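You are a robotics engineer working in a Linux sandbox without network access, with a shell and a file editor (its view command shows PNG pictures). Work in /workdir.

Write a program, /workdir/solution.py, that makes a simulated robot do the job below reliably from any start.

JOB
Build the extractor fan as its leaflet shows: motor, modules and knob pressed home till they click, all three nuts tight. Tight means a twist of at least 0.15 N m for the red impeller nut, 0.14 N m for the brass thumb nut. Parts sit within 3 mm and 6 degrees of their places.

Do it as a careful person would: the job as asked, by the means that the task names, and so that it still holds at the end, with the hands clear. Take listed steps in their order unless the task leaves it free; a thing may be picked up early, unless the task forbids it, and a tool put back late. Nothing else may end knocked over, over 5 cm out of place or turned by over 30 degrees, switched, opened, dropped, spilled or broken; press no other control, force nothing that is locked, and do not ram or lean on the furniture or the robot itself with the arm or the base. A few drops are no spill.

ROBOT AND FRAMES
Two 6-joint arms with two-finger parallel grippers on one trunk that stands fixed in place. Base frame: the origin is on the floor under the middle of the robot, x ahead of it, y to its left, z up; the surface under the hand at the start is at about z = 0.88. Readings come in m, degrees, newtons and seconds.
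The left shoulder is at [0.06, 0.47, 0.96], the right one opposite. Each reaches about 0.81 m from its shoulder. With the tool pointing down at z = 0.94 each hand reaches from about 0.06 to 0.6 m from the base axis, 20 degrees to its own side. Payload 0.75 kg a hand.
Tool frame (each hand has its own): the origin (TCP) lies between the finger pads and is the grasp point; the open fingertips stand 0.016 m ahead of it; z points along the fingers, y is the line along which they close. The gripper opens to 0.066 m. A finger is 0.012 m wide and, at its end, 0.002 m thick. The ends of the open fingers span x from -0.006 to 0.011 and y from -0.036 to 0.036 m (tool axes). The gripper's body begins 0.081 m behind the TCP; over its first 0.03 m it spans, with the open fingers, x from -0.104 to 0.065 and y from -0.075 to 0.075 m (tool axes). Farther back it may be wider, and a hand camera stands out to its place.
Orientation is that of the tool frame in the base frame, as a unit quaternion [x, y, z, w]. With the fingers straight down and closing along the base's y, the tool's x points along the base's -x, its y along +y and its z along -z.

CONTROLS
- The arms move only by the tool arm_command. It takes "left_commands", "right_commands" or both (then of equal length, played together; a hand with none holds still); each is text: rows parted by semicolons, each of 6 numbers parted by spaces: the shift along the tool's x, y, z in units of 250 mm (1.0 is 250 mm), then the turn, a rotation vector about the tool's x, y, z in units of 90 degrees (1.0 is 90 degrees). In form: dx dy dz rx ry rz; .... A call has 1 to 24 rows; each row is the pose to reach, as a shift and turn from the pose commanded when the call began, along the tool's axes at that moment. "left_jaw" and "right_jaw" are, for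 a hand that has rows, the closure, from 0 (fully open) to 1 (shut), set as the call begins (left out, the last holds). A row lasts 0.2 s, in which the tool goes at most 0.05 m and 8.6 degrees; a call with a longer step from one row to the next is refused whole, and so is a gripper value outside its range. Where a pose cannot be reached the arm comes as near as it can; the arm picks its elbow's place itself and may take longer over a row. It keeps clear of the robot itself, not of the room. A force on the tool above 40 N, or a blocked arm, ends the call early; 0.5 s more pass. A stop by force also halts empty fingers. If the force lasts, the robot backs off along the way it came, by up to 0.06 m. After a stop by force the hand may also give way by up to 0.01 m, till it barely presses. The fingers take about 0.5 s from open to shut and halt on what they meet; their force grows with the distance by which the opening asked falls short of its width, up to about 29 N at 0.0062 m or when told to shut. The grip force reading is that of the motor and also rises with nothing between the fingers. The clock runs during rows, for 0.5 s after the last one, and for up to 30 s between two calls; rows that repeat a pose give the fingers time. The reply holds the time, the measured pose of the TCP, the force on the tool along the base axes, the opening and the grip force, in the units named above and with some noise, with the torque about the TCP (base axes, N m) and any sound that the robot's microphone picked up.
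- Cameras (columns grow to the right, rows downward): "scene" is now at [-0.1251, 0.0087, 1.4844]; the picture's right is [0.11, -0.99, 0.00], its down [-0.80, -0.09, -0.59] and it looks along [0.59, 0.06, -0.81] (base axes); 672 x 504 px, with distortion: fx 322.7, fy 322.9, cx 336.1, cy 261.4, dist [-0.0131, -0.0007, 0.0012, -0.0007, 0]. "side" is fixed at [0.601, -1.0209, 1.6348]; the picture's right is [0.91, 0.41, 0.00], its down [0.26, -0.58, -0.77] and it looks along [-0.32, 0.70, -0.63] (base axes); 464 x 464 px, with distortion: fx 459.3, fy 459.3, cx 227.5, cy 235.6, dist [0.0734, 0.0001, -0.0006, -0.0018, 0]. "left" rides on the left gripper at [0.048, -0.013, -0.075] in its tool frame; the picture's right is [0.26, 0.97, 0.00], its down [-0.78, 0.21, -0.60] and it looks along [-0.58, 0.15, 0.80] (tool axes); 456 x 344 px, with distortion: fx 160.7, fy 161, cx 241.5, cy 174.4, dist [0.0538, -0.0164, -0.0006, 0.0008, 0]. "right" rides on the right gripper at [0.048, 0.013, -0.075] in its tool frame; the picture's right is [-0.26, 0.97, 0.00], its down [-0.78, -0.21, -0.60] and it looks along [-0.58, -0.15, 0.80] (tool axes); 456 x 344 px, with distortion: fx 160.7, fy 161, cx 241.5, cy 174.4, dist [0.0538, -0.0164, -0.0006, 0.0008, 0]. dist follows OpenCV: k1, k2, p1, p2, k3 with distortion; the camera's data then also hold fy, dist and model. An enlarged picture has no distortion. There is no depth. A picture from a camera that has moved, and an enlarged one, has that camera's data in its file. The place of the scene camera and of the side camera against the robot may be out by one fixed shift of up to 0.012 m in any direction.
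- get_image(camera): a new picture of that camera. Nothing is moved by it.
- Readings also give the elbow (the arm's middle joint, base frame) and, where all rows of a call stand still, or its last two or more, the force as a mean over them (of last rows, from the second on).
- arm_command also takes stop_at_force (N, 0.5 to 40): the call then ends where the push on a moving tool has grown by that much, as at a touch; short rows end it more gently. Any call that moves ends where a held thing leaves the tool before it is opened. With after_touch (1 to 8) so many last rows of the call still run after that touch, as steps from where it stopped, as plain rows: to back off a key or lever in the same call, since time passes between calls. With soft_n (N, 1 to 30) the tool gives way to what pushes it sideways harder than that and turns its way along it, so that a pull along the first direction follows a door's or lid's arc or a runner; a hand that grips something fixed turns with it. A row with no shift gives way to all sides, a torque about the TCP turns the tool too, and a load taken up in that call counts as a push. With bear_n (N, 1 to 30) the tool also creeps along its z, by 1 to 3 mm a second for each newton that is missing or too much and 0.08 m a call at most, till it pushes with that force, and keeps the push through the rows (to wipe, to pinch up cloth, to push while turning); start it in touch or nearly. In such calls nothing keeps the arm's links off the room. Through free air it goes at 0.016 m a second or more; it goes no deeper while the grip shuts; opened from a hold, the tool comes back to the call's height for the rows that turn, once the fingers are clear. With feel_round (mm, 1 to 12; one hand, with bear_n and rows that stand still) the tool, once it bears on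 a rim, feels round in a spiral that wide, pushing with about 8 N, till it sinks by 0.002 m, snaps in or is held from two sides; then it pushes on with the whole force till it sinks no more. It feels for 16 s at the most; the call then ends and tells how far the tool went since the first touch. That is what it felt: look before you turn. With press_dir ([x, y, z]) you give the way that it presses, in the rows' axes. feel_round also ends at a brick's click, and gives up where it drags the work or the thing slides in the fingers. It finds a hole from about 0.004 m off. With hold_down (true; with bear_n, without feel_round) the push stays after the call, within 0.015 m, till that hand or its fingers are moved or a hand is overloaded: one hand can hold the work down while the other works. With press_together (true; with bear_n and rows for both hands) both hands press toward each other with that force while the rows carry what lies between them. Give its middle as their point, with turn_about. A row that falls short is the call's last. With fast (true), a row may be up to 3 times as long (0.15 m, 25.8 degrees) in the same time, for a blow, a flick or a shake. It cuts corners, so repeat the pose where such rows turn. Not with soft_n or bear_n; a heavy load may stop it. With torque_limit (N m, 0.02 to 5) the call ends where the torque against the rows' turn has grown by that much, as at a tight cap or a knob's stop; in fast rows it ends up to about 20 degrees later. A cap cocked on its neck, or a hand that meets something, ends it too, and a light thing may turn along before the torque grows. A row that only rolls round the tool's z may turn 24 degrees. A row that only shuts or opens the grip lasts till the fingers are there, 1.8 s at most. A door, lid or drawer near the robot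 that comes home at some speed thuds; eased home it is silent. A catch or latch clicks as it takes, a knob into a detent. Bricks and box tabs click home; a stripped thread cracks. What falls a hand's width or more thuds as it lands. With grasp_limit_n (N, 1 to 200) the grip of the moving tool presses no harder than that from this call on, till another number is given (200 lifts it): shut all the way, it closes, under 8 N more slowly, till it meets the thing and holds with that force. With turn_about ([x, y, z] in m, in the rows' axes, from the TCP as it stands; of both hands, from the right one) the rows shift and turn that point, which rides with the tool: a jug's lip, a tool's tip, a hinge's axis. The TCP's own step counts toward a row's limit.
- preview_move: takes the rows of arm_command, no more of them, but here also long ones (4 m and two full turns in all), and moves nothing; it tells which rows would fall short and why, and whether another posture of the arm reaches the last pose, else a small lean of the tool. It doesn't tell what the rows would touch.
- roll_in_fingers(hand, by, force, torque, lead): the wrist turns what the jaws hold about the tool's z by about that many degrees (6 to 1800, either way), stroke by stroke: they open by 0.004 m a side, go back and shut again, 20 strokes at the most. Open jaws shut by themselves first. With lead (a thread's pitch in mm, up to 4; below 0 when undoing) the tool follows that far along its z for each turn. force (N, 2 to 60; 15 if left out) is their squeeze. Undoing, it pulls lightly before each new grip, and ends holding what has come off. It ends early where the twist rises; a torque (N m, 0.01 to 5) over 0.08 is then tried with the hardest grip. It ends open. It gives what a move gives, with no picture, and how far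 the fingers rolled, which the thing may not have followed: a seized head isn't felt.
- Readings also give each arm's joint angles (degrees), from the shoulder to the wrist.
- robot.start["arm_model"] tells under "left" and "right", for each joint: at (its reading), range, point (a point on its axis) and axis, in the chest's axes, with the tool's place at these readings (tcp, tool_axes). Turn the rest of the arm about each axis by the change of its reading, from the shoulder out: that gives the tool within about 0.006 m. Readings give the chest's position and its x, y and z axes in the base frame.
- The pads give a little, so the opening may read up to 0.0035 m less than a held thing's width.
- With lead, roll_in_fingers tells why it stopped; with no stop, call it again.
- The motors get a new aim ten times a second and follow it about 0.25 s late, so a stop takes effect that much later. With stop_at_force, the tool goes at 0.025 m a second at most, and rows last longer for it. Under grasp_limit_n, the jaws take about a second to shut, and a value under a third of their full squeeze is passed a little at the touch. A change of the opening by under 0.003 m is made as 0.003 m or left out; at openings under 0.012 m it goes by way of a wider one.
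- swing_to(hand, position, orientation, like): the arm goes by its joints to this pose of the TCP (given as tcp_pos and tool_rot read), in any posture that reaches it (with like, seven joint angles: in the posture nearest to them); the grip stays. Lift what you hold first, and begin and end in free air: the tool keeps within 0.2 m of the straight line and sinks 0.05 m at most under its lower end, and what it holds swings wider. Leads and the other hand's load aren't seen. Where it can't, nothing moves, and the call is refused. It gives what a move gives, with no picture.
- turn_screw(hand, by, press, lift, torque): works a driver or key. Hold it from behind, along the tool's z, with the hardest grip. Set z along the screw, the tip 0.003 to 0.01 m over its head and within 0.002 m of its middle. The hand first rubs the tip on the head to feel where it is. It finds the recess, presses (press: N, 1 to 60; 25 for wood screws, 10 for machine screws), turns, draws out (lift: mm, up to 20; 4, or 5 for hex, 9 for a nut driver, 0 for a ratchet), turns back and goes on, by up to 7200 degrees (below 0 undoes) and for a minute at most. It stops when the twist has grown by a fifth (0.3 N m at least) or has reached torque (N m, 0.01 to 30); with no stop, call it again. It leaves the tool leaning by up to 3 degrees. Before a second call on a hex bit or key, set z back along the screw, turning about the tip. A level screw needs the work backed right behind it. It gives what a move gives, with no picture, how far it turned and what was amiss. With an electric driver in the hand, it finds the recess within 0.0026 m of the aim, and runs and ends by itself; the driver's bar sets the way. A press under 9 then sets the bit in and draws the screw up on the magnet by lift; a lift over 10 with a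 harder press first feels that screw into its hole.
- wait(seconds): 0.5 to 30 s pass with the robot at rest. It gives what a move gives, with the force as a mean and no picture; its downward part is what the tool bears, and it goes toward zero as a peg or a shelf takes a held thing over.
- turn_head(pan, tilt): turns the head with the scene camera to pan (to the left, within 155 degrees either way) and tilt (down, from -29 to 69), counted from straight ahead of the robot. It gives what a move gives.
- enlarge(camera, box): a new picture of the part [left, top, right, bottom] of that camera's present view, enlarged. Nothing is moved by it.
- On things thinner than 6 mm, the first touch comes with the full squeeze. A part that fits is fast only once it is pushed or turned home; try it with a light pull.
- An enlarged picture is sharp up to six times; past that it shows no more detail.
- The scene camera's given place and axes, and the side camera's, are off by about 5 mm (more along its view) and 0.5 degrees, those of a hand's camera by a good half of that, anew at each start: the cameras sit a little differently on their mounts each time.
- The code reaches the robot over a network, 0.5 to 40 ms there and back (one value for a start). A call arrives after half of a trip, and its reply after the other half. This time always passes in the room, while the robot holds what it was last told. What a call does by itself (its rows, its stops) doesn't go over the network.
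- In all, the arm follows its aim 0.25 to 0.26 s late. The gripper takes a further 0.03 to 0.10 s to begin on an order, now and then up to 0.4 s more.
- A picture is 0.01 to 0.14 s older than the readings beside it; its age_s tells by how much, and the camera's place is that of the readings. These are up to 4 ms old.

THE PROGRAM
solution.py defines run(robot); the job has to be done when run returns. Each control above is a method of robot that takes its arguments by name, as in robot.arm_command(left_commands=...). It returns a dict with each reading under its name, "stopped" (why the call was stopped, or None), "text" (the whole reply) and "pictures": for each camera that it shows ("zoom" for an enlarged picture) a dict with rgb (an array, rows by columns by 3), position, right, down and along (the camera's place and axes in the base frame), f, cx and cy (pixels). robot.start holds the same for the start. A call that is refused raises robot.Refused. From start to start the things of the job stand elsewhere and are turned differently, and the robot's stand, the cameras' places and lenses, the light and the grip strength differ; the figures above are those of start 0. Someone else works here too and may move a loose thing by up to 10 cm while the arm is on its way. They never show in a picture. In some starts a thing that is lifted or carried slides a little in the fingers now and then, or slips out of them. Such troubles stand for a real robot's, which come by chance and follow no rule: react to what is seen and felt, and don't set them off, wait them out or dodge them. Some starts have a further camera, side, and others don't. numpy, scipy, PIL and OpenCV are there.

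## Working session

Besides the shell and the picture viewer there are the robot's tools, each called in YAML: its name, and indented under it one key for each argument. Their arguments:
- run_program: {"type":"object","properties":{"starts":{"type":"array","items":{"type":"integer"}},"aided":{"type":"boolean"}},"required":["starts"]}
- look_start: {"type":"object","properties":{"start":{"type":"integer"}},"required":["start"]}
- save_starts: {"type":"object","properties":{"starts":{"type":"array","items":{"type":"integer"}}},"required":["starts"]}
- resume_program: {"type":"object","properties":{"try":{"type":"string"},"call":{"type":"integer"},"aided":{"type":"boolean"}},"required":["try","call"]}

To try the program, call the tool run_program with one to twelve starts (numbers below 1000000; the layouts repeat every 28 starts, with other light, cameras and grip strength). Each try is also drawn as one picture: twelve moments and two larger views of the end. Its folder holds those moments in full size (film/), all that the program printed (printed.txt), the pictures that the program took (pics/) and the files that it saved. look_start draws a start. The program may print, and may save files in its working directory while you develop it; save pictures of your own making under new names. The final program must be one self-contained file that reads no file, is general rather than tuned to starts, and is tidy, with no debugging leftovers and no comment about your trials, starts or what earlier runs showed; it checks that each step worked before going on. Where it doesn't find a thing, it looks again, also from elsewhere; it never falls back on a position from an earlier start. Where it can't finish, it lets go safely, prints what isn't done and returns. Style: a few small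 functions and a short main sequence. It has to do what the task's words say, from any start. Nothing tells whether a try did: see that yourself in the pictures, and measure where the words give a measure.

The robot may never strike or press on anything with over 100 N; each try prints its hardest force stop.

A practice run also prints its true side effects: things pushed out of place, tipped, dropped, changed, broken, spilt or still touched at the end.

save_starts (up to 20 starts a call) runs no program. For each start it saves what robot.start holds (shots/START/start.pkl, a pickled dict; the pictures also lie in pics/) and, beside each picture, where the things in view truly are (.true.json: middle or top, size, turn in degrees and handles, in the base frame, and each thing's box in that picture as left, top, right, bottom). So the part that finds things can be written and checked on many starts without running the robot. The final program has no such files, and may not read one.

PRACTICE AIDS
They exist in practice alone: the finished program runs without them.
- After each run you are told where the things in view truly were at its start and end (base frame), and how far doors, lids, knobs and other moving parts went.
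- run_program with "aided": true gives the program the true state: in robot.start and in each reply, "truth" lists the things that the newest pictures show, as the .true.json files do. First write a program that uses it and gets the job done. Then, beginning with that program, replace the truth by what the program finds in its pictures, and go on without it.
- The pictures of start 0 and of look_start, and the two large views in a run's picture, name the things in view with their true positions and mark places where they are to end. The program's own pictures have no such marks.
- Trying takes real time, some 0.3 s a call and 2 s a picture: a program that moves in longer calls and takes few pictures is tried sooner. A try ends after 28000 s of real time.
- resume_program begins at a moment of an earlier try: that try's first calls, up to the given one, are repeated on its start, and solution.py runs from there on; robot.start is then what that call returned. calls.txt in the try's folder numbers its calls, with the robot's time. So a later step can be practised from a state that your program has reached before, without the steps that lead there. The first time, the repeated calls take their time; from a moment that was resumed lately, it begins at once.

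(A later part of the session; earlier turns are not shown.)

```bash
cd /workdir && cat src/a_geom.py src/b_shape.py src/c_parts.py
```

```text
from copy import copy
from functools import cache

import cv2
import numpy as np
from scipy import ndimage
from scipy.spatial.transform import Rotation

MM = 0.001
X, Y, Z = np.eye(3)
inv = np.linalg.inv
norm = np.linalg.norm


# ---------------------------------------------------------------- poses

def pose(turn=None, at=(0, 0, 0)):
    T = np.eye(4)
    T[:3, :3] = np.eye(3) if turn is None else turn
    T[:3, 3] = at
    return T


def shift(by):
    return pose(at=by)


def rot(vector):
    """Rotation matrix of a rotation vector in degrees."""
    return cv2.Rodrigues(np.radians(np.asarray(vector, float)))[0]


def rotvec(turn):
    return Rotation.from_matrix(turn[:3, :3]).as_rotvec(degrees=True)


def turn_about(point, vector):
    turn = rot(vector)
    return pose(turn, point - turn @ point)


def apply(T, points):
    return points @ T[:3, :3].T + T[:3, 3]


def unit(v):
    return v / (norm(v, axis=-1, keepdims=True) + 1e-12)


def heading(v):
    return np.degrees(np.arctan2(v[1], v[0]))


def toward(degrees):
    return np.array([np.cos(np.radians(degrees)), np.sin(np.radians(degrees)), 0.0])


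def wrap(degrees, period=360):
    return (degrees + period / 2) % period - period / 2


def angle(a, b):
    return np.degrees(np.arctan2(norm(np.cross(a, b)), a @ b))


def swing(a, b):
    """The smallest rotation vector that takes direction a to direction b."""
    return unit(np.cross(a, b)) * angle(a, b)


def between(A, B, share):
    turn = rot(rotvec(B[:3, :3] @ A[:3, :3].T) * share) @ A[:3, :3]
    return pose(turn, A[:3, 3] + (B[:3, 3] - A[:3, 3]) * share)


# ---------------------------------------------------------------- shapes

class Shape:
    """A part in its own frame: solid pieces, and points along the edges that show in pictures.

    It is described in millimetres and kept in metres."""

    FACES = ((0, 1, 2, 3), (4, 5, 6, 7), (0, 1, 5, 4), (1, 2, 6, 5), (2, 3, 7, 6), (3, 0, 4, 7))

    def __init__(self, spacing=2.0):
        self.spacing = spacing
        self.edges = np.zeros((0, 9))  # point, direction along the edge, direction away from the solid
        self.rods = []
        self.tubes = np.zeros((0, 6))
        self.blocks = np.zeros((0, 6, 4))
        self.corners = np.zeros((0, 3))
        self.hulls = []

    def _mark(self, points, along, away):
        rows = np.hstack(np.broadcast_arrays(points * MM, unit(along), unit(away)))
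        self.edges = np.vstack([self.edges, rows])

    def line(self, a, b, away):
        a, b = np.asarray(a, float), np.asarray(b, float)
        n = max(int(norm(b - a) / self.spacing), 1)
        self._mark(a + np.outer((np.arange(n) + 0.5) / n, b - a), b - a, np.asarray(away, float))
        return self

    def circle(self, r, z, at=(0, 0), side=1):
        turns = np.linspace(0, 360, max(int(6.3 * r / self.spacing), 16), endpoint=False)
        out = np.array([toward(a) for a in turns])
        self._mark(out * r + [*at, z], np.cross(Z, out), out * side)
        return self

    def rectangle(self, a, b, z, at=(0, 0), side=1):
        c = np.array([[a, b, 0], [-a, b, 0], [-a, -b, 0], [a, -b, 0]], float)
        for p, q in zip(c, np.roll(c, -1, 0)):
            self.line(p + [*at, z], q + [*at, z], (p + q) * side)
        return self

    def tube(self, r, z0, z1, at=(0, 0), hole=0, rims=(0, 1), sides=True):
        self.tubes = np.vstack([self.tubes, np.array([*at, z0, z1, r, hole]) * MM])
        ring = np.array([toward(a) for a in range(0, 360, 20)]) * r + [*at, 0]
        self.corners = np.vstack([self.corners, (ring + z0 * Z) * MM, (ring + z1 * Z) * MM])
        if sides:
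            self.rods.append(np.array([*at, z0, z1, r]) * MM)
        for z in np.array([z0, z1])[list(rims)]:
            self.circle(r, z, at)
            if hole:
                self.circle(hole, z, at, -1)
        return self

    def block(self, corners, edges=()):
        """A convex piece between two quadrangles; edges are pairs of its corners."""
        c = np.asarray(corners, float)
        planes = []
        for i, j, k, _ in self.FACES:
            n = unit(np.cross(c[j] - c[i], c[k] - c[i]))
            n = n if n @ (c[i] - c.mean(0)) > 0 else -n
            planes.append([*n, (c @ n).max() * MM])
        self.blocks = np.concatenate([self.blocks, [planes]])
        self.corners = np.vstack([self.corners, c * MM])
        self.hulls.append(c * MM)
        for i, j in edges:
            away, along = (c[i] + c[j]) / 2 - c.mean(0), unit(c[j] - c[i])
            self.line(c[i], c[j], away - along * (away @ along))
        return self

    def slab(self, a, b, z0, z1, at=(0, 0)):
        signs = ((1, 1), (-1, 1), (-1, -1), (1, -1))
        return self.block([[at[0] + i * a, at[1] + j * b, z] for z in (z0, z1) for i, j in signs])

    def box(self, a, b, z0, z1, at=(0, 0), wall=0, inner_foot=True):
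        if wall:
            for s in (-1, 1):
                self.slab(wall / 2, b, z0, z1, (at[0] + s * (a - wall / 2), at[1]))
                self.slab(a, wall / 2, z0, z1, (at[0], at[1] + s * (b - wall / 2)))
            for z in (z1, z0)[:1 + inner_foot]:
                self.rectangle(a - wall, b - wall, z, at, -1)
        else:
            self.slab(a, b, z0, z1, at)
        self.rectangle(a, b, z0, at).rectangle(a, b, z1, at)
        for i in (-1, 1):
            for j in (-1, 1):
                x, y = at[0] + i * a, at[1] + j * b
                self.line((x, y, z0), (x, y, z1), (i, j, 0))
        return self

    def bevelled(self, a, b, height, bevel):
        """A box that stands on the origin, with its edges bevelled."""
        for k, normal in enumerate((X, Y, Z)):
            half = np.array([a, b, height / 2]) - bevel * (1 - normal)
            self.slab(*half[:2], height / 2 - half[2], height / 2 + half[2])
            u, v = np.delete(np.diag(half), k, 0)
            for side in (normal, -normal):
                face = side * half + height / 2 * Z + [u + v, v - u, -u - v, u - v]
                for p, q in zip(face, np.roll(face, -1, 0)):
                    self.line(p, q, side + unit(p + q - 2 * face.mean(0)) / 2)
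        return self

    def skin(self, spacing):
        """Points all over the surface, that many millimetres apart."""
        def steps(length):
            return np.linspace(0, 1, int(length / MM / spacing) + 2)

        patches = []
        for a, b, c, d in (hull[list(face)] for hull in self.hulls for face in self.FACES):
            u, v = steps(max(norm(b - a), norm(c - d)))[:, None, None], steps(max(norm(d - a), norm(c - b)))[:, None]
            patches.append(((a + u * (b - a)) * (1 - v) + (d + u * (c - d)) * v).reshape(-1, 3))
        for x, y, z0, z1, r, hole in self.tubes:
            rings = [(r, z0 + (z1 - z0) * t) for t in steps(z1 - z0)]
            rings += [(hole + (r - hole) * t, z) for t in steps(r - hole) for z in (z0, z1)]
            for radius, z in rings:
                t = 2 * np.pi * steps(2 * np.pi * radius)
                patches.append(np.column_stack([x + radius * np.cos(t), y + radius * np.sin(t), z + 0 * t]))
        points = np.vstack(patches)
        return points[np.unique(np.round(points / (0.5 * spacing * MM)), axis=0, return_index=True)[1]]

    def edges_from(self, eye):
        """The fixed edges and the outlines of the round pieces, as seen from eye."""
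        rows = [self.edges]
        for x, y, z0, z1, r in self.rods:
            d = eye - [x, y, eye[2]]
            if norm(d) > 1.5 * r:
                n = max(int((z1 - z0) / MM / self.spacing), 2)
                heights = z0 + (np.arange(n) + 0.5) / n * (z1 - z0)
                for s in (-1, 1):
                    out = toward(heading(d) + s * np.degrees(np.arccos(r / norm(d))))
                    points = out * r + [x, y, 0] + np.outer(heights, Z)
                    rows.append(np.hstack(np.broadcast_arrays(points, Z, out)))
        return np.vstack(rows)

    def cuts(self, a, b, grow=-0.05 * MM):
        """Which of the segments from a to b pass through the shape, grown by that much."""
        d = b - a + 1e-9
        hit = np.zeros(len(d), bool)
        if len(self.blocks):
            normals, offsets = self.blocks[..., :3].reshape(-1, 3), self.blocks[..., 3].ravel()
            rate = (d @ normals.T).reshape(len(d), -1, 6)
            t = (offsets + grow - a @ normals.T).reshape(len(d), -1, 6) / rate
            enter = np.where(rate < 0, t, 0).max(2).clip(min=0)
            leave = np.where(rate > 0, t, 1).min(2).clip(max=1)
            hit |= (enter < leave).any(1)
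        if len(self.tubes):
            x, y, z0, z1, r, hole = self.tubes.T
            ta, tb = (z0 - grow - a[:, 2:]) / d[:, 2:], (z1 + grow - a[:, 2:]) / d[:, 2:]
            enter, leave = np.minimum(ta, tb).clip(min=0), np.maximum(ta, tb).clip(max=1)
            px, py, dx, dy = a[:, :1] - x, a[:, 1:2] - y, d[:, :1], d[:, 1:2]
            nearest = np.clip(-(px * dx + py * dy) / (dx * dx + dy * dy), enter, leave)
            near, first, last = (np.hypot(px + t * dx, py + t * dy) for t in (nearest, enter, leave))
            hit |= ((enter < leave) & (near < r + grow) & (np.maximum(first, last) > hole - grow)).any(1)
        return hit


# ---------------------------------------------------------------- the fan's parts and the gripper

SEAT, STUDS = (-27, 0), ((75, 50), (-75, -50))
GREEN_SOCKET, BLUE_SOCKET, ROUND_SOCKET = (47, 40), (60, -2), (58, -43)
WIDEST = 0.066
DOWN = np.diag([-1.0, 1, -1])
FINGERTIP, TIP_EDGES = 15.9, (-1.8, 8.55)
PAD_MIDDLE = 3.4


def housing_shape():
    s = Shape(2.5).slab(87, 62, 0, 3).box(90, 65, 0, 25, wall=3, inner_foot=False).rectangle(87, 62, 3, side=-1)
    for at in (GREEN_SOCKET, BLUE_SOCKET):
        s.box(17.5, 12.5, 3, 10, at, wall=3)
    s.tube(26.5, 3, 10, SEAT, hole=22.5).tube(13.2, 3, 10, ROUND_SOCKET, hole=10.4)
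    for at in STUDS:
        s.tube(5, 3, 32, at).tube(2.8, 32, 90, at, rims=(1,))
    return s


def impeller_shape():
    s = Shape().tube(15.7, 0, 28, hole=4.2, rims=(1,))
    blade = np.array([[x, y, 8.3 + 0.4 * y] for x, y in ((13, -4.9), (41.2, -14.7), (41.2, 14.4), (13, 4.8))])
    for k in range(7):
        corners = blade @ rot(Z * k * 360 / 7).T
        s.block(np.vstack([corners - 1.2 * Z, corners]), [(4, 5), (5, 6), (6, 7)])
    return s


def motor_shape():
    s = Shape(1.5).tube(22, 0.4, 21.9).tube(21, 21.9, 23, rims=(1,), sides=False).tube(3.5, 23, 61)
    return s.circle(22.1, 7.8).circle(22.1, 16.7).circle(17.85, 23).circle(19.05, 23)


def cover_shape(s, z):
    """Adds the cover to a shape, with its rim at that height."""
    s.box(90, 65, z, z + 53).tube(17, z + 53, z + 67, SEAT, rims=(1,))
    for k, r in enumerate((44.4, 37.6, 34.2, 30.6, 26.8)):
        s.circle(r, z + 53, SEAT, (-1) ** (k + 1))
    for at in STUDS:
        s.circle(3.5, z + 53, at, -1)
    return s.circle(4.1, z + 53, BLUE_SOCKET, -1)


def brass_nut_shape():
    return Shape(1).tube(11, 0.5, 12.2, hole=3.3, rims=(0,)).tube(10.3, 12.2, 13, hole=3.3, rims=(1,), sides=False)


def cap_shape(r, height):
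    return Shape(1).tube(r, 0, height - 1.5, rims=(0,)).tube(0.93 * r, height - 1.5, height, rims=(1,), sides=False)


def capacitor_shape():
    s = Shape(1.5).tube(8.9, 0, 1, rims=(0,), sides=False).tube(10, 1, 41)
    return s.tube(8.9, 41, 42, rims=(1,), sides=False).circle(7.1, 42.1)


def end_mark(z, inner, outer):
    """Points on a spot in the middle of an end face, points round that spot, and the way that they face."""
    ring = np.array([toward(a) for a in range(0, 360, 30)])
    return [((np.vstack([ring * inner, ring * inner / 2]) + z * Z) * MM, (ring * outer + z * Z) * MM, Z if z else -Z)]


def label_marks():
    band = np.array([[x, 0, z] for x in range(-10, 11) for z in (34, 35, 36, 37)]) * MM
    return [(band + 9 * MM * side, band + 9 * MM * (side - Z), side) for side in (Y, -Y)]


def finger_sections(gap, side):
    """The corners of a finger's cross-sections, from its tip to the gripper's body."""
    sections = ((FINGERTIP, *TIP_EDGES, 0, 0.62), (-34.6, -19.6, 18.9, 5, 22.2), (-50, -24, 30, 6, 29), (-81, -24, 31, 8, 30))
    return np.array([[[x, side * (gap / MM / 2 + u), z] for x, u in ((a, near), (b, near), (b, far), (a, far))]
                     for z, a, b, near, far in sections])


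def finger_shape(gap, pieces=(0, 1, 2)):
    s = Shape(1.5)
    for side in (-1, 1):
        sections = finger_sections(gap, side)
        for k in pieces:
            s.block(np.vstack(sections[k:k + 2]), [(0, 1), (0, 4), (2, 6)] if k == 0 else [])
    return s


@cache
def gripper_points(gap):
    """Points on the fingers' front halves, and on the rest of the hand with its cameras."""
    body = finger_shape(gap, (1,)).slab(33, 75, -112, -81).slab(38, 23, -130, -84, (-70, 0))
    body.slab(17, 28, -98, -73, (50, 0)).slab(36, 36, -235, -215)
    return finger_shape(gap, (0,)).skin(4), body.skin(9)


class Part:
    """A part of the fan: its shape, its place in the housing, how it is gripped, and where it is.

    It looks the same after each of so many folds of a turn. Its marks tell one end from the other.
    To press it home, the fingers straddle whatever stands out of its top."""

    def __init__(self, name, shape, grips, home=(0, 0, 0), depth=0, fixing=None, folds=24, top=0, straddle=0, marks=()):
        self.name, self.shape, self.grips, self.marks = name, shape, grips, marks
        self.home, self.depth = shift(np.array(home) * MM), depth * MM
        self.fixing, self.top, self.straddle = fixing, top * MM, straddle * MM
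        self.round, self.spins = folds > 2, np.array([pose(rot(Z * k * 360 / folds)) for k in range(folds)])
        self.skin, self.coarse = shape.skin(1.8), shape.skin(8)
        self.middle = (shape.corners.min(0) + shape.corners.max(0)) / 2
        self.radius = norm(shape.corners - self.middle, axis=1).max()
        self.flip = turn_about(self.middle, 180 * X)
        self.T, self.votes, self.mounted = None, 0, False

    @property
    def centre(self):
        return apply(self.T, self.middle)

    @property
    def corners(self):
        return apply(self.T, self.shape.corners)

    def resting(self, turn, point):
        """The pose in which the part, turned so, rests on the level of a point with its middle above it."""
        corners = (self.shape.corners - self.middle) @ turn.T
        return pose(turn, point - turn @ self.middle - Z * corners[:, 2].min())

    def unspun(self, T):
        """The same pose, with a round part turned about its axis so that its y is level."""
        up = T[2, :3]
        return T @ pose(rot(Z * heading(up))) if self.round and up[2] < 0.995 else T

    def aligned(self, T, like):
        """The same pose, with the part turned about its axis to be most like another pose."""
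        if self.round:
            return pose(rot(swing(like[:3, 2], T[:3, 2])) @ like[:3, :3], T[:3, 3])
        return max(T @ self.spins, key=lambda spun: spun[:3, 0] @ like[:3, 0])


class Grip:
    """A pose of the tool in a part's frame: the pads lie on a point, and the tool leans from the part's axis."""

    DEPTH = 11

    def __init__(self, point, direction, width, lean, pad=PAD_MIDDLE, roll=0):
        self.point, self.width, self.lean = np.array(point) * MM, width * MM, abs(roll) or lean
        self.opening, self.ajar = self.width + 16 * MM, self.width + 7 * MM
        turn = rot(Z * direction) @ rot(X * roll) @ rot(Y * lean) @ DOWN
        self.T = pose(turn, self.point - turn @ [pad, 0, self.DEPTH + 2 * bool(roll)] * MM)

    def at(self, T):
        """This grip as it really came out."""
        grip = copy(self)
        grip.T = T
        return grip


SLIGHT, STEEP, FROM_BEHIND = (0, 12, 24, 34), (40, 46, 54), (70, 90, 110, 128)


def leaning(point, direction, width, leans=SLIGHT):
    return [Grip(point, direction, width, lean) for lean in sorted({*leans, *(-lean for lean in leans)})]


def side_grips(widths, high, middle, low, length=None):
    """Grips for a part that may stand, lie or be upside down; widths go round it in quarter turns."""
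    grips, long = [], high - middle > 5
    for k, width in enumerate(widths):
        grips += leaning((0, 0, high), 90 * k, width, SLIGHT + STEEP)
        grips += leaning((0, 0, middle), 90 * k, width, (SLIGHT + STEEP) * long + FROM_BEHIND)
        grips += leaning((0, 0, low), 90 * k, width, (78, 90, 102) * long + (134, 146))
        grips += leaning((0, 0, high), 90 * k, width, (78, 90, 102) * long)
        if length:
            leans = (0, 12, -12, 25, -25, 40, -40) if len(widths) > 1 else (0,)
            grips += [Grip((0, 0, length / 2), 90 * k, length, lean, pad, roll)
                      for lean in leans for roll in (90, -90) for pad in ((-1, 8) if long else (PAD_MIDDLE,))]
    return grips


def nut_grips(width, height):
    """The first one has the nut on the tool's axis, for turning it."""
    others = [grip for grip in side_grips([width], 0.63 * height, 0.5 * height, 0.4 * height, height) if grip.lean]
    return [Grip((0, 0, 0.63 * height), 0, width, 0, pad=0), *others]


def hub_grips(z):
    return [grip for direction in range(0, 360, 20) for grip in leaning((*SEAT, z + 60), direction, 34)]


def open_housing():
    walls = [((x, y, 19), 0) for x in (-45, 0, 45) for y in (-63.5, 63.5)]
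    walls += [((x, y, 19), 90) for x in (-88.5, 88.5) for y in (-25, 0, 25)]
    grips = [grip for point, a in walls for flip in (0, 180) for grip in leaning(point, a + flip, 3)]
    return Part("housing", housing_shape(), grips, folds=1)


def closed_housing():
    return Part("housing", cover_shape(housing_shape(), 25), hub_grips(25), folds=1)


def fan_parts():
    """The parts, in the order in which they go on."""
    ring = Shape(3).tube(52, 0, 47.6, hole=48.7)
    humidity = Shape(1.5).bevelled(14, 9, 43, 0.7)
    timer = Shape(1.5).bevelled(14, 9, 58.3, 0.7).tube(3, 58.3, 85)
    return [
        Part("duct ring", ring, leaning((0, 50.4, 37), 0, 3.3), (*SEAT, 3), 13),
        Part("motor", motor_shape(), side_grips([44], 15, 12, 9), (*SEAT, 3), 7, "click", top=23, straddle=22),
        Part("impeller", impeller_shape(), leaning((0, 0, 22), 0, 31.5), (*SEAT, 27), 38),
        Part("red nut", cap_shape(12.05, 14.8), nut_grips(24, 14.8), (*SEAT, 55), 8, "thread", marks=end_mark(0, 2.4, 8)),
        Part("humidity module", humidity, side_grips([18, 28], 33, 23, 10, 43), (*GREEN_SOCKET, 3), 7, "click", 2, 43,
             marks=label_marks()),
        Part("capacitor", capacitor_shape(), side_grips([20], 33, 23, 10, 42), (*ROUND_SOCKET, 3), 7, "click", top=42,
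             marks=end_mark(42, 5, 8)),
        Part("timer module", timer, side_grips([18, 28], 48, 34, 12), (*BLUE_SOCKET, 3), 7, "click", 2, 58, 10),
        Part("cover", cover_shape(Shape(3), 0), hub_grips(0), (0, 0, 25), 16, folds=1),
        *(Part("brass nut", brass_nut_shape(), nut_grips(22, 13), (*at, 78), 13, "thread") for at in STUDS),
        Part("knob", cap_shape(9.05, 14), side_grips([18], 8.8, 7, 5.5, 14), (*BLUE_SOCKET, 79), 9, "click", top=14,
             marks=end_mark(0, 2, 6))]
```

```bash
cd /workdir && cat src/d_view.py src/e_kin.py src/f_arm.py
```

```text
# ---------------------------------------------------------------- pictures and fitting

class View:
    """A picture, the pose of its camera, and the (shape, pose) pairs that may hide things in it."""

    def __init__(self, picture, camera=None, screens=()):
        axes = np.column_stack([picture["right"], picture["down"], picture["along"]])
        self.given = pose(Rotation.from_matrix(axes).as_matrix(), picture["position"])
        self.camera = self.given if camera is None else camera
        self.screens = list(screens)
        self.f = np.array([picture["f"], picture.get("fy", picture["f"])])
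        self.centre = np.array([picture["cx"], picture["cy"]])
        self.dist = np.asarray(picture.get("dist", np.zeros(5)), float)
        self.rgb = cv2.GaussianBlur(picture["rgb"].astype(np.float32), (0, 0), 0.7)
        self.size = np.array(self.rgb.shape[1::-1])
        self.dx = cv2.Scharr(self.rgb, -1, 1, 0) / 32
        self.dy = cv2.Scharr(self.rgb, -1, 0, 1) / 32
        self.grain = max(float(np.median(norm(self.dx, axis=2))), 0.5)
        self._fields = {}

    @property
    def eye(self):
        return self.camera[:3, 3]

    def project(self, points):
        q = (points - self.eye) @ self.camera[:3, :3]
        xy = q[..., :2] / np.maximum(q[..., 2:], 0.005)
        if self.dist.any():
            k1, k2, p1, p2, _ = self.dist
            x, y = xy[..., 0], xy[..., 1]
            r2 = np.minimum(x * x + y * y, 4.0)
            xy = xy * (1 + k1 * r2 + k2 * r2 * r2)[..., None] + np.stack(
                [2 * p1 * x * y + p2 * (r2 + 2 * x * x), p1 * (r2 + 2 * y * y) + 2 * p2 * x * y], -1)
        return xy * self.f + self.centre

    def rays(self, pixels):
        matrix = np.array([[self.f[0], 0, self.centre[0]], [0, self.f[1], self.centre[1]], [0, 0, 1]])
        xy = cv2.undistortPoints(np.reshape(pixels, (-1, 1, 2)).astype(float), matrix, self.dist)[:, 0]
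        return np.column_stack([xy, np.ones(len(xy))]) @ self.camera[:3, :3].T

    def ground(self, pixels, z):
        """Where the rays through these pixels meet the level plane at height z."""
        d = self.rays(pixels)
        return self.eye + d * (z - self.eye[2]) / np.minimum(d[:, 2:], -1e-3)

    def scale(self, point):
        """Pixels a metre at that point."""
        return self.f[0] / max((point - self.eye) @ self.camera[:3, 2], 0.02)

    def shows(self, points, others=(), margin=3):
        uv = self.project(points)
        seen = ((uv > margin) & (uv < self.size - 1 - margin)).all(1)
        seen &= (points - self.eye) @ self.camera[:3, 2] > 0.01
        for shape, T, grow in [(s, T, 1.5 * MM) for s, T in self.screens] + [(s, T, -0.05 * MM) for s, T in others]:
            if seen.any():
                back = inv(T)
                seen[seen] = ~shape.cuts(apply(back, points[seen]), apply(back, self.eye), grow)
        return seen

    def outline(self, shape, T, others=()):
        """The visible edge points of a shape and their directions, in the shape's frame."""
        rows = shape.edges_from(apply(inv(T), self.eye))
        rows = rows[self.shows(apply(T, rows[:, :3] + 0.15 * MM * rows[:, 6:]), [(shape, T), *others])]
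        return rows[:, :3], rows[:, 3:6]

    def trace(self, points, along, T):
        """Pixels and normals of edge points."""
        uv = self.project(apply(T, points))
        tangent = unit(self.project(apply(T, points + 0.1 * MM * along)) - uv)
        return uv, tangent[:, ::-1] * [-1, 1]

    def field(self, blur):
        """The direction of the edges at each pixel, as cosine and sine of the doubled angle."""
        if blur not in self._fields:
            xx, yy, xy = ((a * b).sum(2) for a, b in ((self.dx, self.dx), (self.dy, self.dy), (self.dx, self.dy)))
            power = xx + yy
            level = power + cv2.GaussianBlur(power, (0, 0), 2.0) + (2.5 * self.grain) ** 2
            field = 1.5 * np.dstack([xx - yy, 2 * xy]) / level[..., None]
            self._fields[blur] = cv2.GaussianBlur(field, (0, 0), blur) * np.sqrt(1 + blur * blur / 2)
        return self._fields[blur]

    def agreement(self, uv, normals, blur):
        """How well the picture's edges at these pixels run the way that the normals say."""
        field = sample(self.field(blur), uv)
        nx, ny = normals[..., 0], normals[..., 1]
        return field[..., 0] * (nx * nx - ny * ny) + field[..., 1] * 2 * nx * ny

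    def nearest_edges(self, uv, normals, reach):
        """For each edge point, the distance along its normal to an edge in the picture, and a weight."""
        steps = np.arange(-np.ceil(reach) - 1, np.ceil(reach) + 1.1, 0.5)
        line = uv[:, None] + steps[:, None] * normals[:, None]
        side = normals[:, None, ::-1] * [-1, 1]
        dx, dy = (sum(sample(g, line + k * side) for k in (-1.2, 0, 1.2)) / 3 for g in (self.dx, self.dy))
        nx, ny = normals[:, None, :1], normals[:, None, 1:]
        across, along = norm(dx * nx + dy * ny, axis=2), norm(dx * ny - dy * nx, axis=2)
        left, mid, right = across[:, :-2], across[:, 1:-1], across[:, 2:]
        strength = mid ** 2 / (mid ** 2 + (2.5 * self.grain) ** 2 + (0.3 * across.max(1, keepdims=True)) ** 2)
        strength *= (mid > left) & (mid >= right) & (along[:, 1:-1] < 0.6 * mid)
        best = (strength * np.exp(-(steps[1:-1] / reach) ** 2)).argmax(1)
        a, b, c, weight = (v[np.arange(len(uv)), best] for v in (left, mid, right, strength))
        return steps[1:-1][best] + np.clip(0.25 * (a - c) / np.minimum(a - 2 * b + c, -1e-6), -0.5, 0.5), weight


def sample(image, uv):
    flat = uv.reshape(-1, 2).astype(np.float32)
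    grid = np.resize(flat, (len(flat) // 512 + 1, 512, 2))
    values = cv2.remap(image, grid, None, cv2.INTER_LINEAR).reshape(len(grid) * 512, -1)
    return values[:len(flat)].reshape(*uv.shape[:-1], -1)


def leeway(turn, move, axes=None):
    """The spread of a pose: degrees about and millimetres along three axes."""
    axes = np.eye(3) if axes is None else axes[:3, :3]
    spread = np.zeros((6, 6))
    spread[:3, :3], spread[3:, 3:] = axes * turn, axes * move * MM
    return spread


def nudged(T, pivot, twist):
    return shift(twist[3:]) @ turn_about(pivot, twist[:3]) @ T


class Search:
    """Coarse matching: the outline moves over the picture as far as the spread of its pose allows."""

    def __init__(self, view, shape, T, spread, pivot, others=()):
        points, along = view.outline(shape, T, others)
        pick = np.linspace(0, len(points) - 1, min(len(points), 240)).astype(int)
        points, along = points[pick], along[pick]
        self.view = view
        self.uv, self.normals = view.trace(points, along, T)
        _, sizes, self.basis = np.linalg.svd(spread / np.repeat([[1], [MM]], 3, 0), full_matrices=False)
        self.basis = self.basis[sizes > 1e-6]
        moved = [view.project(apply(nudged(T, pivot, 0.1 * spread @ z), points)) for z in self.basis]
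        self.flow = ((np.array(moved) - self.uv) * 10).astype(np.float32)

    def scores(self, z, blur):
        uv = self.uv.astype(np.float32) + np.tensordot(z.astype(np.float32), self.flow, 1)
        return self.view.agreement(uv, self.normals, blur).mean(-1) - 0.004 * (z * z).sum(-1)

    def shifts(self, keep):
        """The best shifts of the whole outline, and the width of the grid that they lie on."""
        common = self.flow.mean(1)
        cover = common.T @ common + 0.25 * np.eye(2)
        step = max(round(np.sqrt(cover.diagonal().max()) / 5), 1)
        du, dv = (np.arange(-n, n + 1) * step for n in np.ceil(3 * np.sqrt(cover.diagonal()) / step))
        z = np.stack(np.meshgrid(du, dv), -1) @ inv(cover) @ common.T
        score = self.scores(z, 0.6 * step + 0.4)
        peaks = score == ndimage.maximum_filter(score, 3)
        return z[peaks][np.argsort(-score[peaks])[:keep]], step

    def candidates(self, keep):
        if len(self.uv) < 8:
            return []
        z, step = self.shifts(8)
        across = (self.flow * self.normals).sum(2) / np.sqrt(len(self.uv))
        ways, sizes, _ = np.linalg.svd(across, full_matrices=False)
        random = np.random.default_rng(0)
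        for jitter in np.geomspace(2 * step + 2, 1.0, 6):
            steps = random.normal(size=(900, len(sizes))) * np.minimum(jitter / 2 / (sizes + 1e-6), 0.8)
            z = np.vstack([z, z[np.arange(900) % len(z)] + steps * random.random((900, 1)) * 1.6 @ ways.T])
            z = z[np.argsort(-self.scores(z, round(0.3 * jitter + 0.6, 1)))[:150]]
            apart = norm((z[:, None] - z) @ ways * sizes, axis=2) > max(0.4 * jitter, 1.2)
            z = z[(apart | np.triu(np.ones_like(apart))).all(1)][:16]
        return z[:keep] @ self.basis


class Fit:
    """The pose near T at which a shape's edges match those of the views best."""

    def __init__(self, views, shape, T, spread, pivot=None, others=(), start=None, reach=3.0):
        pivot = apply(T, shape.corners.mean(0)) if pivot is None else pivot
        z = np.zeros(spread.shape[1]) if start is None else start.copy()
        self.score, self.count, self.information = 0.0, 0, np.eye(len(z))
        for r in (reach, 0.7 * reach, 0.4 * reach + 1, 2.0, 1.5):
            self.T = nudged(T, pivot, spread @ z)
            terms = [self._terms(v, shape, spread, pivot + (spread @ z)[3:], others, r) for v in views]
            J, gap, weight = (np.concatenate(t) for t in zip(*terms))
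            if len(gap) < 8:
                return
            step = np.zeros(len(z))
            for width in (r, r / 2, r / 3):
                w = weight / (1 + ((gap - J @ step) / width) ** 2) ** 2 / max(r / 2, 1) ** 2
                self.information = J.T @ (J * w[:, None]) + np.eye(len(z))
                step = np.linalg.solve(self.information, J.T @ (w * gap) - z)
            z += step
        self.T, self.z, self.count = nudged(T, pivot, spread @ z), z, len(gap)
        self.score = float((weight * np.exp(-((gap - J @ step) / 1.2) ** 2)).mean())

    def _terms(self, view, shape, spread, pivot, others, reach):
        points, along = view.outline(shape, self.T, others)
        if not len(points):
            return np.zeros((0, spread.shape[1])), np.zeros(0), np.zeros(0)
        uv, normals = view.trace(points, along, self.T)
        world = apply(self.T, points)
        slope = np.stack([((view.project(world + 1e-5 * e) - uv) * normals).sum(1) * 1e5 for e in (X, Y, Z)], 1)
        J = np.hstack([np.radians(np.cross(world - pivot, slope)), slope]) @ spread
        return (J, *view.nearest_edges(uv, normals, reach))


def register(views, shape, T, spread, pivot=None, others=(), keep=2):
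    """Like Fit, but from farther off."""
    pivot = apply(T, shape.corners.mean(0)) if pivot is None else pivot
    starts = [*Search(views[0], shape, T, spread, pivot, others).candidates(keep)] or [None]
    return max((Fit(views, shape, T, spread, pivot, others, z) for z in starts), key=lambda fit: fit.score)


# ---------------------------------------------------------------- arm kinematics

TOOL_AXES = np.array([[0.0, 0, 1], [0, 1, 0], [-1, 0, 0]])


class Chain:
    """The six joints of an arm: waist, shoulder, elbow, forearm roll, wrist pitch and wrist roll."""

    LOW = np.array([-170, -80, 32, -120, 14, -168])
    HIGH = np.array([170, 62, 160, 120, 122, 168])

    def __init__(self, model, chest):
        points = np.array(model["point"]) + chest
        self.shoulder = points[1]
        self.upper = norm(points[3] - points[1])
        self.fore = norm(points[5] - points[3])
        self.hand = norm(np.array(model["tcp"]) + chest - points[5])
        self.crook = 90 - np.degrees(np.arcsin((points[3] - points[1])[2] / self.upper)) - model["at"][1]

    def frames(self, q):
        """A point on each joint's axis, the axes, and the pose of the tool."""
        links = (0 * X, self.upper * rot(self.crook * Y) @ Z, self.fore * X, 0 * X, self.hand * X, 0 * X)
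        turn, at, points, axes = np.eye(3), self.shoulder, [], []
        for axis, value, link in zip((Z, Y, Y, X, Y, X), q - [0, 0, 90, 0, 0, 0], links):
            points.append(at)
            axes.append(turn @ axis)
            turn = turn @ rot(axis * value)
            at = at + turn @ link
        return np.array(points), np.array(axes), pose(turn @ TOOL_AXES, at)

    def tool(self, q):
        return self.frames(q)[2]

    def jacobian(self, q, point=None):
        """Degrees of turn and metres of travel at the point, for a degree of each joint."""
        points, axes, T = self.frames(q)
        point = T[:3, 3] if point is None else point
        return np.hstack([axes, np.radians(np.cross(axes, point - points))]).T

    def joints(self, T):
        """The joint angles for one pose or a stack of poses; out of reach, the arm is stretched."""
        w = T[..., :3, 3] - self.hand * T[..., :3, 2] - self.shoulder
        waist, span = np.arctan2(w[..., 1], w[..., 0]), norm(w, axis=-1)
        rise = np.arcsin(w[..., 2] / span)
        a, b = self.upper, self.fore
        upper = rise + np.arccos(np.clip((a * a + span ** 2 - b * b) / (2 * a * span), -1, 1))
        fore = rise - np.arccos(np.clip((b * b + span ** 2 - a * a) / (2 * b * span), -1, 1))
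        c, s, cf, sf = np.cos(waist), np.sin(waist), np.cos(fore), np.sin(fore)
        back = np.stack([c * cf, s * cf, sf, -s, c, 0 * c, -c * sf, -s * sf, cf], -1).reshape(*c.shape, 3, 3)
        m = back @ T[..., :3, :3] @ TOOL_AXES.T
        q = np.degrees(np.stack([
            waist, np.pi / 2 - upper, upper - fore, np.arctan2(m[..., 1, 0], -m[..., 2, 0]),
            np.arccos(m[..., 0, 0].clip(-1, 1)), np.arctan2(m[..., 0, 1], m[..., 0, 2])], -1))
        return q + np.array([0, -1, 1, 0, 0, 0]) * self.crook

    def margin(self, T):
        """Degrees by which the joints stay inside their useful range."""
        q = self.joints(T)
        return np.minimum(q - self.LOW, self.HIGH - q).min(-1)

    def reaching(self, T):
        """The pose, leaned towards the shoulder as far as it takes to get there."""
        axis = toward(heading(T[:3, 3] - self.shoulder) - 90)
        poses = np.array([turn_about(T[:3, 3], axis * lean) @ T for lean in range(0, 50, 2)])
        q = self.joints(poses)
        return poses[np.argmax((q[:, 2] > self.LOW[2] - 4) & (q[:, 4] < self.HIGH[4]))]


# ---------------------------------------------------------------- the arms

class Arm:
    """One arm. Its poses are true ones: the motors' readings with the joints' offsets added."""

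    SOFTNESS = np.array([0.28, 0.38, 0.25, 0.7, 0.65, 2.0])  # degrees for each N m

    def __init__(self, rig, side):
        self.rig, self.side = rig, side
        self.chain = Chain(rig.reply["arm_model"][side], np.array(rig.reply["chest position"]))
        self.given_mount = inv(self.read) @ View(rig.reply["pictures"][side]).given
        self.mount = self.given_mount
        self.offsets = np.zeros(6)
        self.trim = np.zeros(6)
        self.aim, self.trust = self.read, 1
        self.held, self.grip = None, None

    def reading(self, name):
        return np.array(self.rig.reply[f"{self.side}_{name}"])

    @property
    def read(self):
        return pose(Rotation.from_quat(self.reading("tool_rot")).as_matrix(), self.reading("tcp_pos"))

    @property
    def q(self):
        return self.chain.joints(self.read) + self.offsets

    @property
    def T(self):
        return self.chain.tool(self.q)

    @property
    def load(self):
        """The pose of the held part in the tool's frame."""
        return inv(self.grip.T)

    @property
    def gap(self):
        return float(self.reading("finger_gap"))

    def track_aim(self, known):
        """The commanded pose is not reported, but shows in the motors' torque."""
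        points, axes, _ = self.chain.frames(self.q)
        torque = np.r_[(axes[:3] * np.cross(points[4] - points[:3], self.reading("wrist_force"))).sum(1),
                       axes[3:] @ self.reading("moment")]
        self.trust = min(self.trust + 1, 8) if known else 1
        self.aim = between(self.aim, self.chain.tool(self.q - self.offsets - self.SOFTNESS * torque), 1 / self.trust)

    def command(self, aims, gap=None, **options):
        """Sends one call whose rows are these commanded poses; tells whether it ran to its end."""
        steps = [inv(self.aim) @ T for T in aims]
        rows = [" ".join(f"{v:.5f}" for v in [*(D[:3, 3] / 0.25), *(rotvec(D) / 90)]) for D in steps]
        options[f"{self.side}_commands"] = ";".join(rows)
        if gap is not None:
            options[f"{self.side}_jaw"] = float(np.clip(1 - gap / WIDEST, 0, 1))
        reply = self.rig.call("arm_command", **options)
        ended = not reply["stopped"] and "out of reach" not in reply["text"]
        self.aim = aims[-1]
        self.track_aim(ended and not options.keys() & {"bear_n", "soft_n"})
        return ended

    def stay(self, rows, gap=None, **options):
        return self.command([self.aim] * rows, gap, **options)

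    def slack(self):
        """Degrees by which the aim of a joint must lead it, either way, to overcome its friction."""
        load = norm(self.chain.frames(self.q)[0][4, :2] - self.chain.shoulder[:2])
        return np.array([[-0.07, -0.3 - 2.2 * load, -0.3, -0.06, -0.2, -0.05], [0.07, 0.35 + load, 0.25, 0.06, 0.2, 0.05]])

    def follow(self, path, pace=1.0, rest=1, learn=0.0, **options):
        """Goes through a list of joint angles; with learn, that share of the error is made up for from then on."""
        if path[-1][4] < 6:
            raise Trouble(f"the {self.side} wrist can't bend that way")
        at, slack = self.q, self.slack()
        aims = [self.chain.joints(self.aim) + self.offsets]
        lead = np.clip(aims[0] - at - self.trim, *slack * 0.6)
        for q in path:
            moving = abs(q - at) > 0.08
            lead = np.where(moving, np.where(q > at, slack[1], slack[0]), lead)
            at = np.where(moving, q, at)
            aims.append(q + lead + self.trim)
        rows = [self.chain.tool(q - self.offsets) for q in self.paced(aims, pace)]
        rows += rows[-1:] * rest
        for chunk in np.array_split(rows, (len(rows) - 1) // 24 + 1):
            if not self.command(chunk, **options):
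                return False
        self.trim = self.trim + learn * np.clip(path[-1] - self.q, -1, 1)
        return True

    def paced(self, aims, pace):
        """Evenly spaced rows along a path of joint aims."""
        fine = np.vstack([np.linspace(a, b, int(abs(b - a).max() / 2) + 2)[1:] for a, b in zip(aims, aims[1:])])
        fine = np.vstack([aims[0], fine])
        poses = [self.chain.tool(q) for q in fine]
        steps = [max(norm(B[:3, 3] - A[:3, 3]) / 0.038, norm(rotvec(inv(A) @ B)) / 7.2) for A, B in zip(poses, poses[1:])]
        clock = np.r_[0, np.cumsum(steps)] / pace
        times = np.linspace(0, clock[-1], int(clock[-1]) + 2)[1:]
        return list(np.column_stack([np.interp(times, clock, column) for column in fine.T]))

    def straight(self, T):
        """Joint angles along the straight way to a pose."""
        start = self.T
        n = int(max(norm(T[:3, 3] - start[:3, 3]) / (6 * MM), norm(rotvec(inv(start) @ T)) / 4)) + 1
        return [self.chain.joints(between(start, T, (k + 1) / n)) for k in range(n)]

    def line(self, T, pace=0.35, **options):
        return self.follow(self.straight(T), pace, **options)

    def bear(self, force):
        """Leans straight down with about that force; the shoulder is left ready to follow what gives way."""
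        points, axes, T = self.chain.frames(self.q)
        lead = self.SOFTNESS * (axes * np.cross(T[:3, 3] - points, -force * Z)).sum(1)
        lead[1] += self.slack()[1, 1]
        goal = self.chain.tool(self.q + lead - self.offsets)
        self.command([between(self.aim, goal, share) for share in (*np.linspace(0, 1, 3 + int(force / 8))[1:], 1)])

    def glide(self, point, by):
        """Takes the load off and moves a point sideways, while friction holds the shoulder and so the height."""
        weights = np.array([0.1, 0.1, 1, 1 / MM, 1 / MM, 1 / MM])
        jacobian = self.chain.jacobian(self.q, point) * [1, 0, 1, 1, 1, 1] * weights[:, None]
        step = np.linalg.solve(jacobian.T @ jacobian + 0.05 * np.eye(6), jacobian.T @ (np.r_[0, 0, 0, by] * weights))
        step += self.slack()[1] * np.clip(step / 0.3, -1, 1)
        start = self.q - self.offsets + [0, 0.15, 0, 0, 0, 0]
        aims = [self.chain.tool(start + step * share) for share in (0, 0, 0.25, 0.5, 0.75, 1)]
        self.command([between(self.aim, aims[0], 0.5), *aims])

    def miss(self, T, point, height=0.5):
        """Millimetres by which a point of the tool's frame is off its place in a pose; the turn counts a little."""
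        off = (apply(self.T, point) - apply(T, point)) / MM
        return norm([*off[:2], height * off[2], 0.5 * norm(rotvec(inv(self.T) @ T))])

    def settle(self, T, back, within, point=FINGERTIP * MM * Z, height=0.5, tries=4):
        """Comes to a pose, and anew from a step back, till it is met well enough."""
        for k in range(tries):
            if k:
                self.line(shift(back) @ T, rest=0)
            self.line(T, 0.15, learn=0.5)
            if self.miss(T, point, height) < within:
                break

    def view(self, points=None):
        """A picture of the hand's camera; with points, an enlarged one that takes them in."""
        picture = self.rig.picture(self.side, self.blank(), points)
        view = View(picture, screens=[(finger_shape(self.gap), np.eye(4))])
        view.q = self.chain.joints(view.given @ inv(self.given_mount))
        return self.placed(view)

    def placed(self, view):
        view.tool = self.chain.tool(view.q + self.offsets)
        view.camera = view.tool @ self.mount
        view.screens = [(view.screens[0][0], view.tool)]
        return view

    def blank(self):
        """The camera where it is now, for telling where things would show."""
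        view = self.rig.lenses[self.side]
        view.camera = self.T @ self.mount
        return view
```

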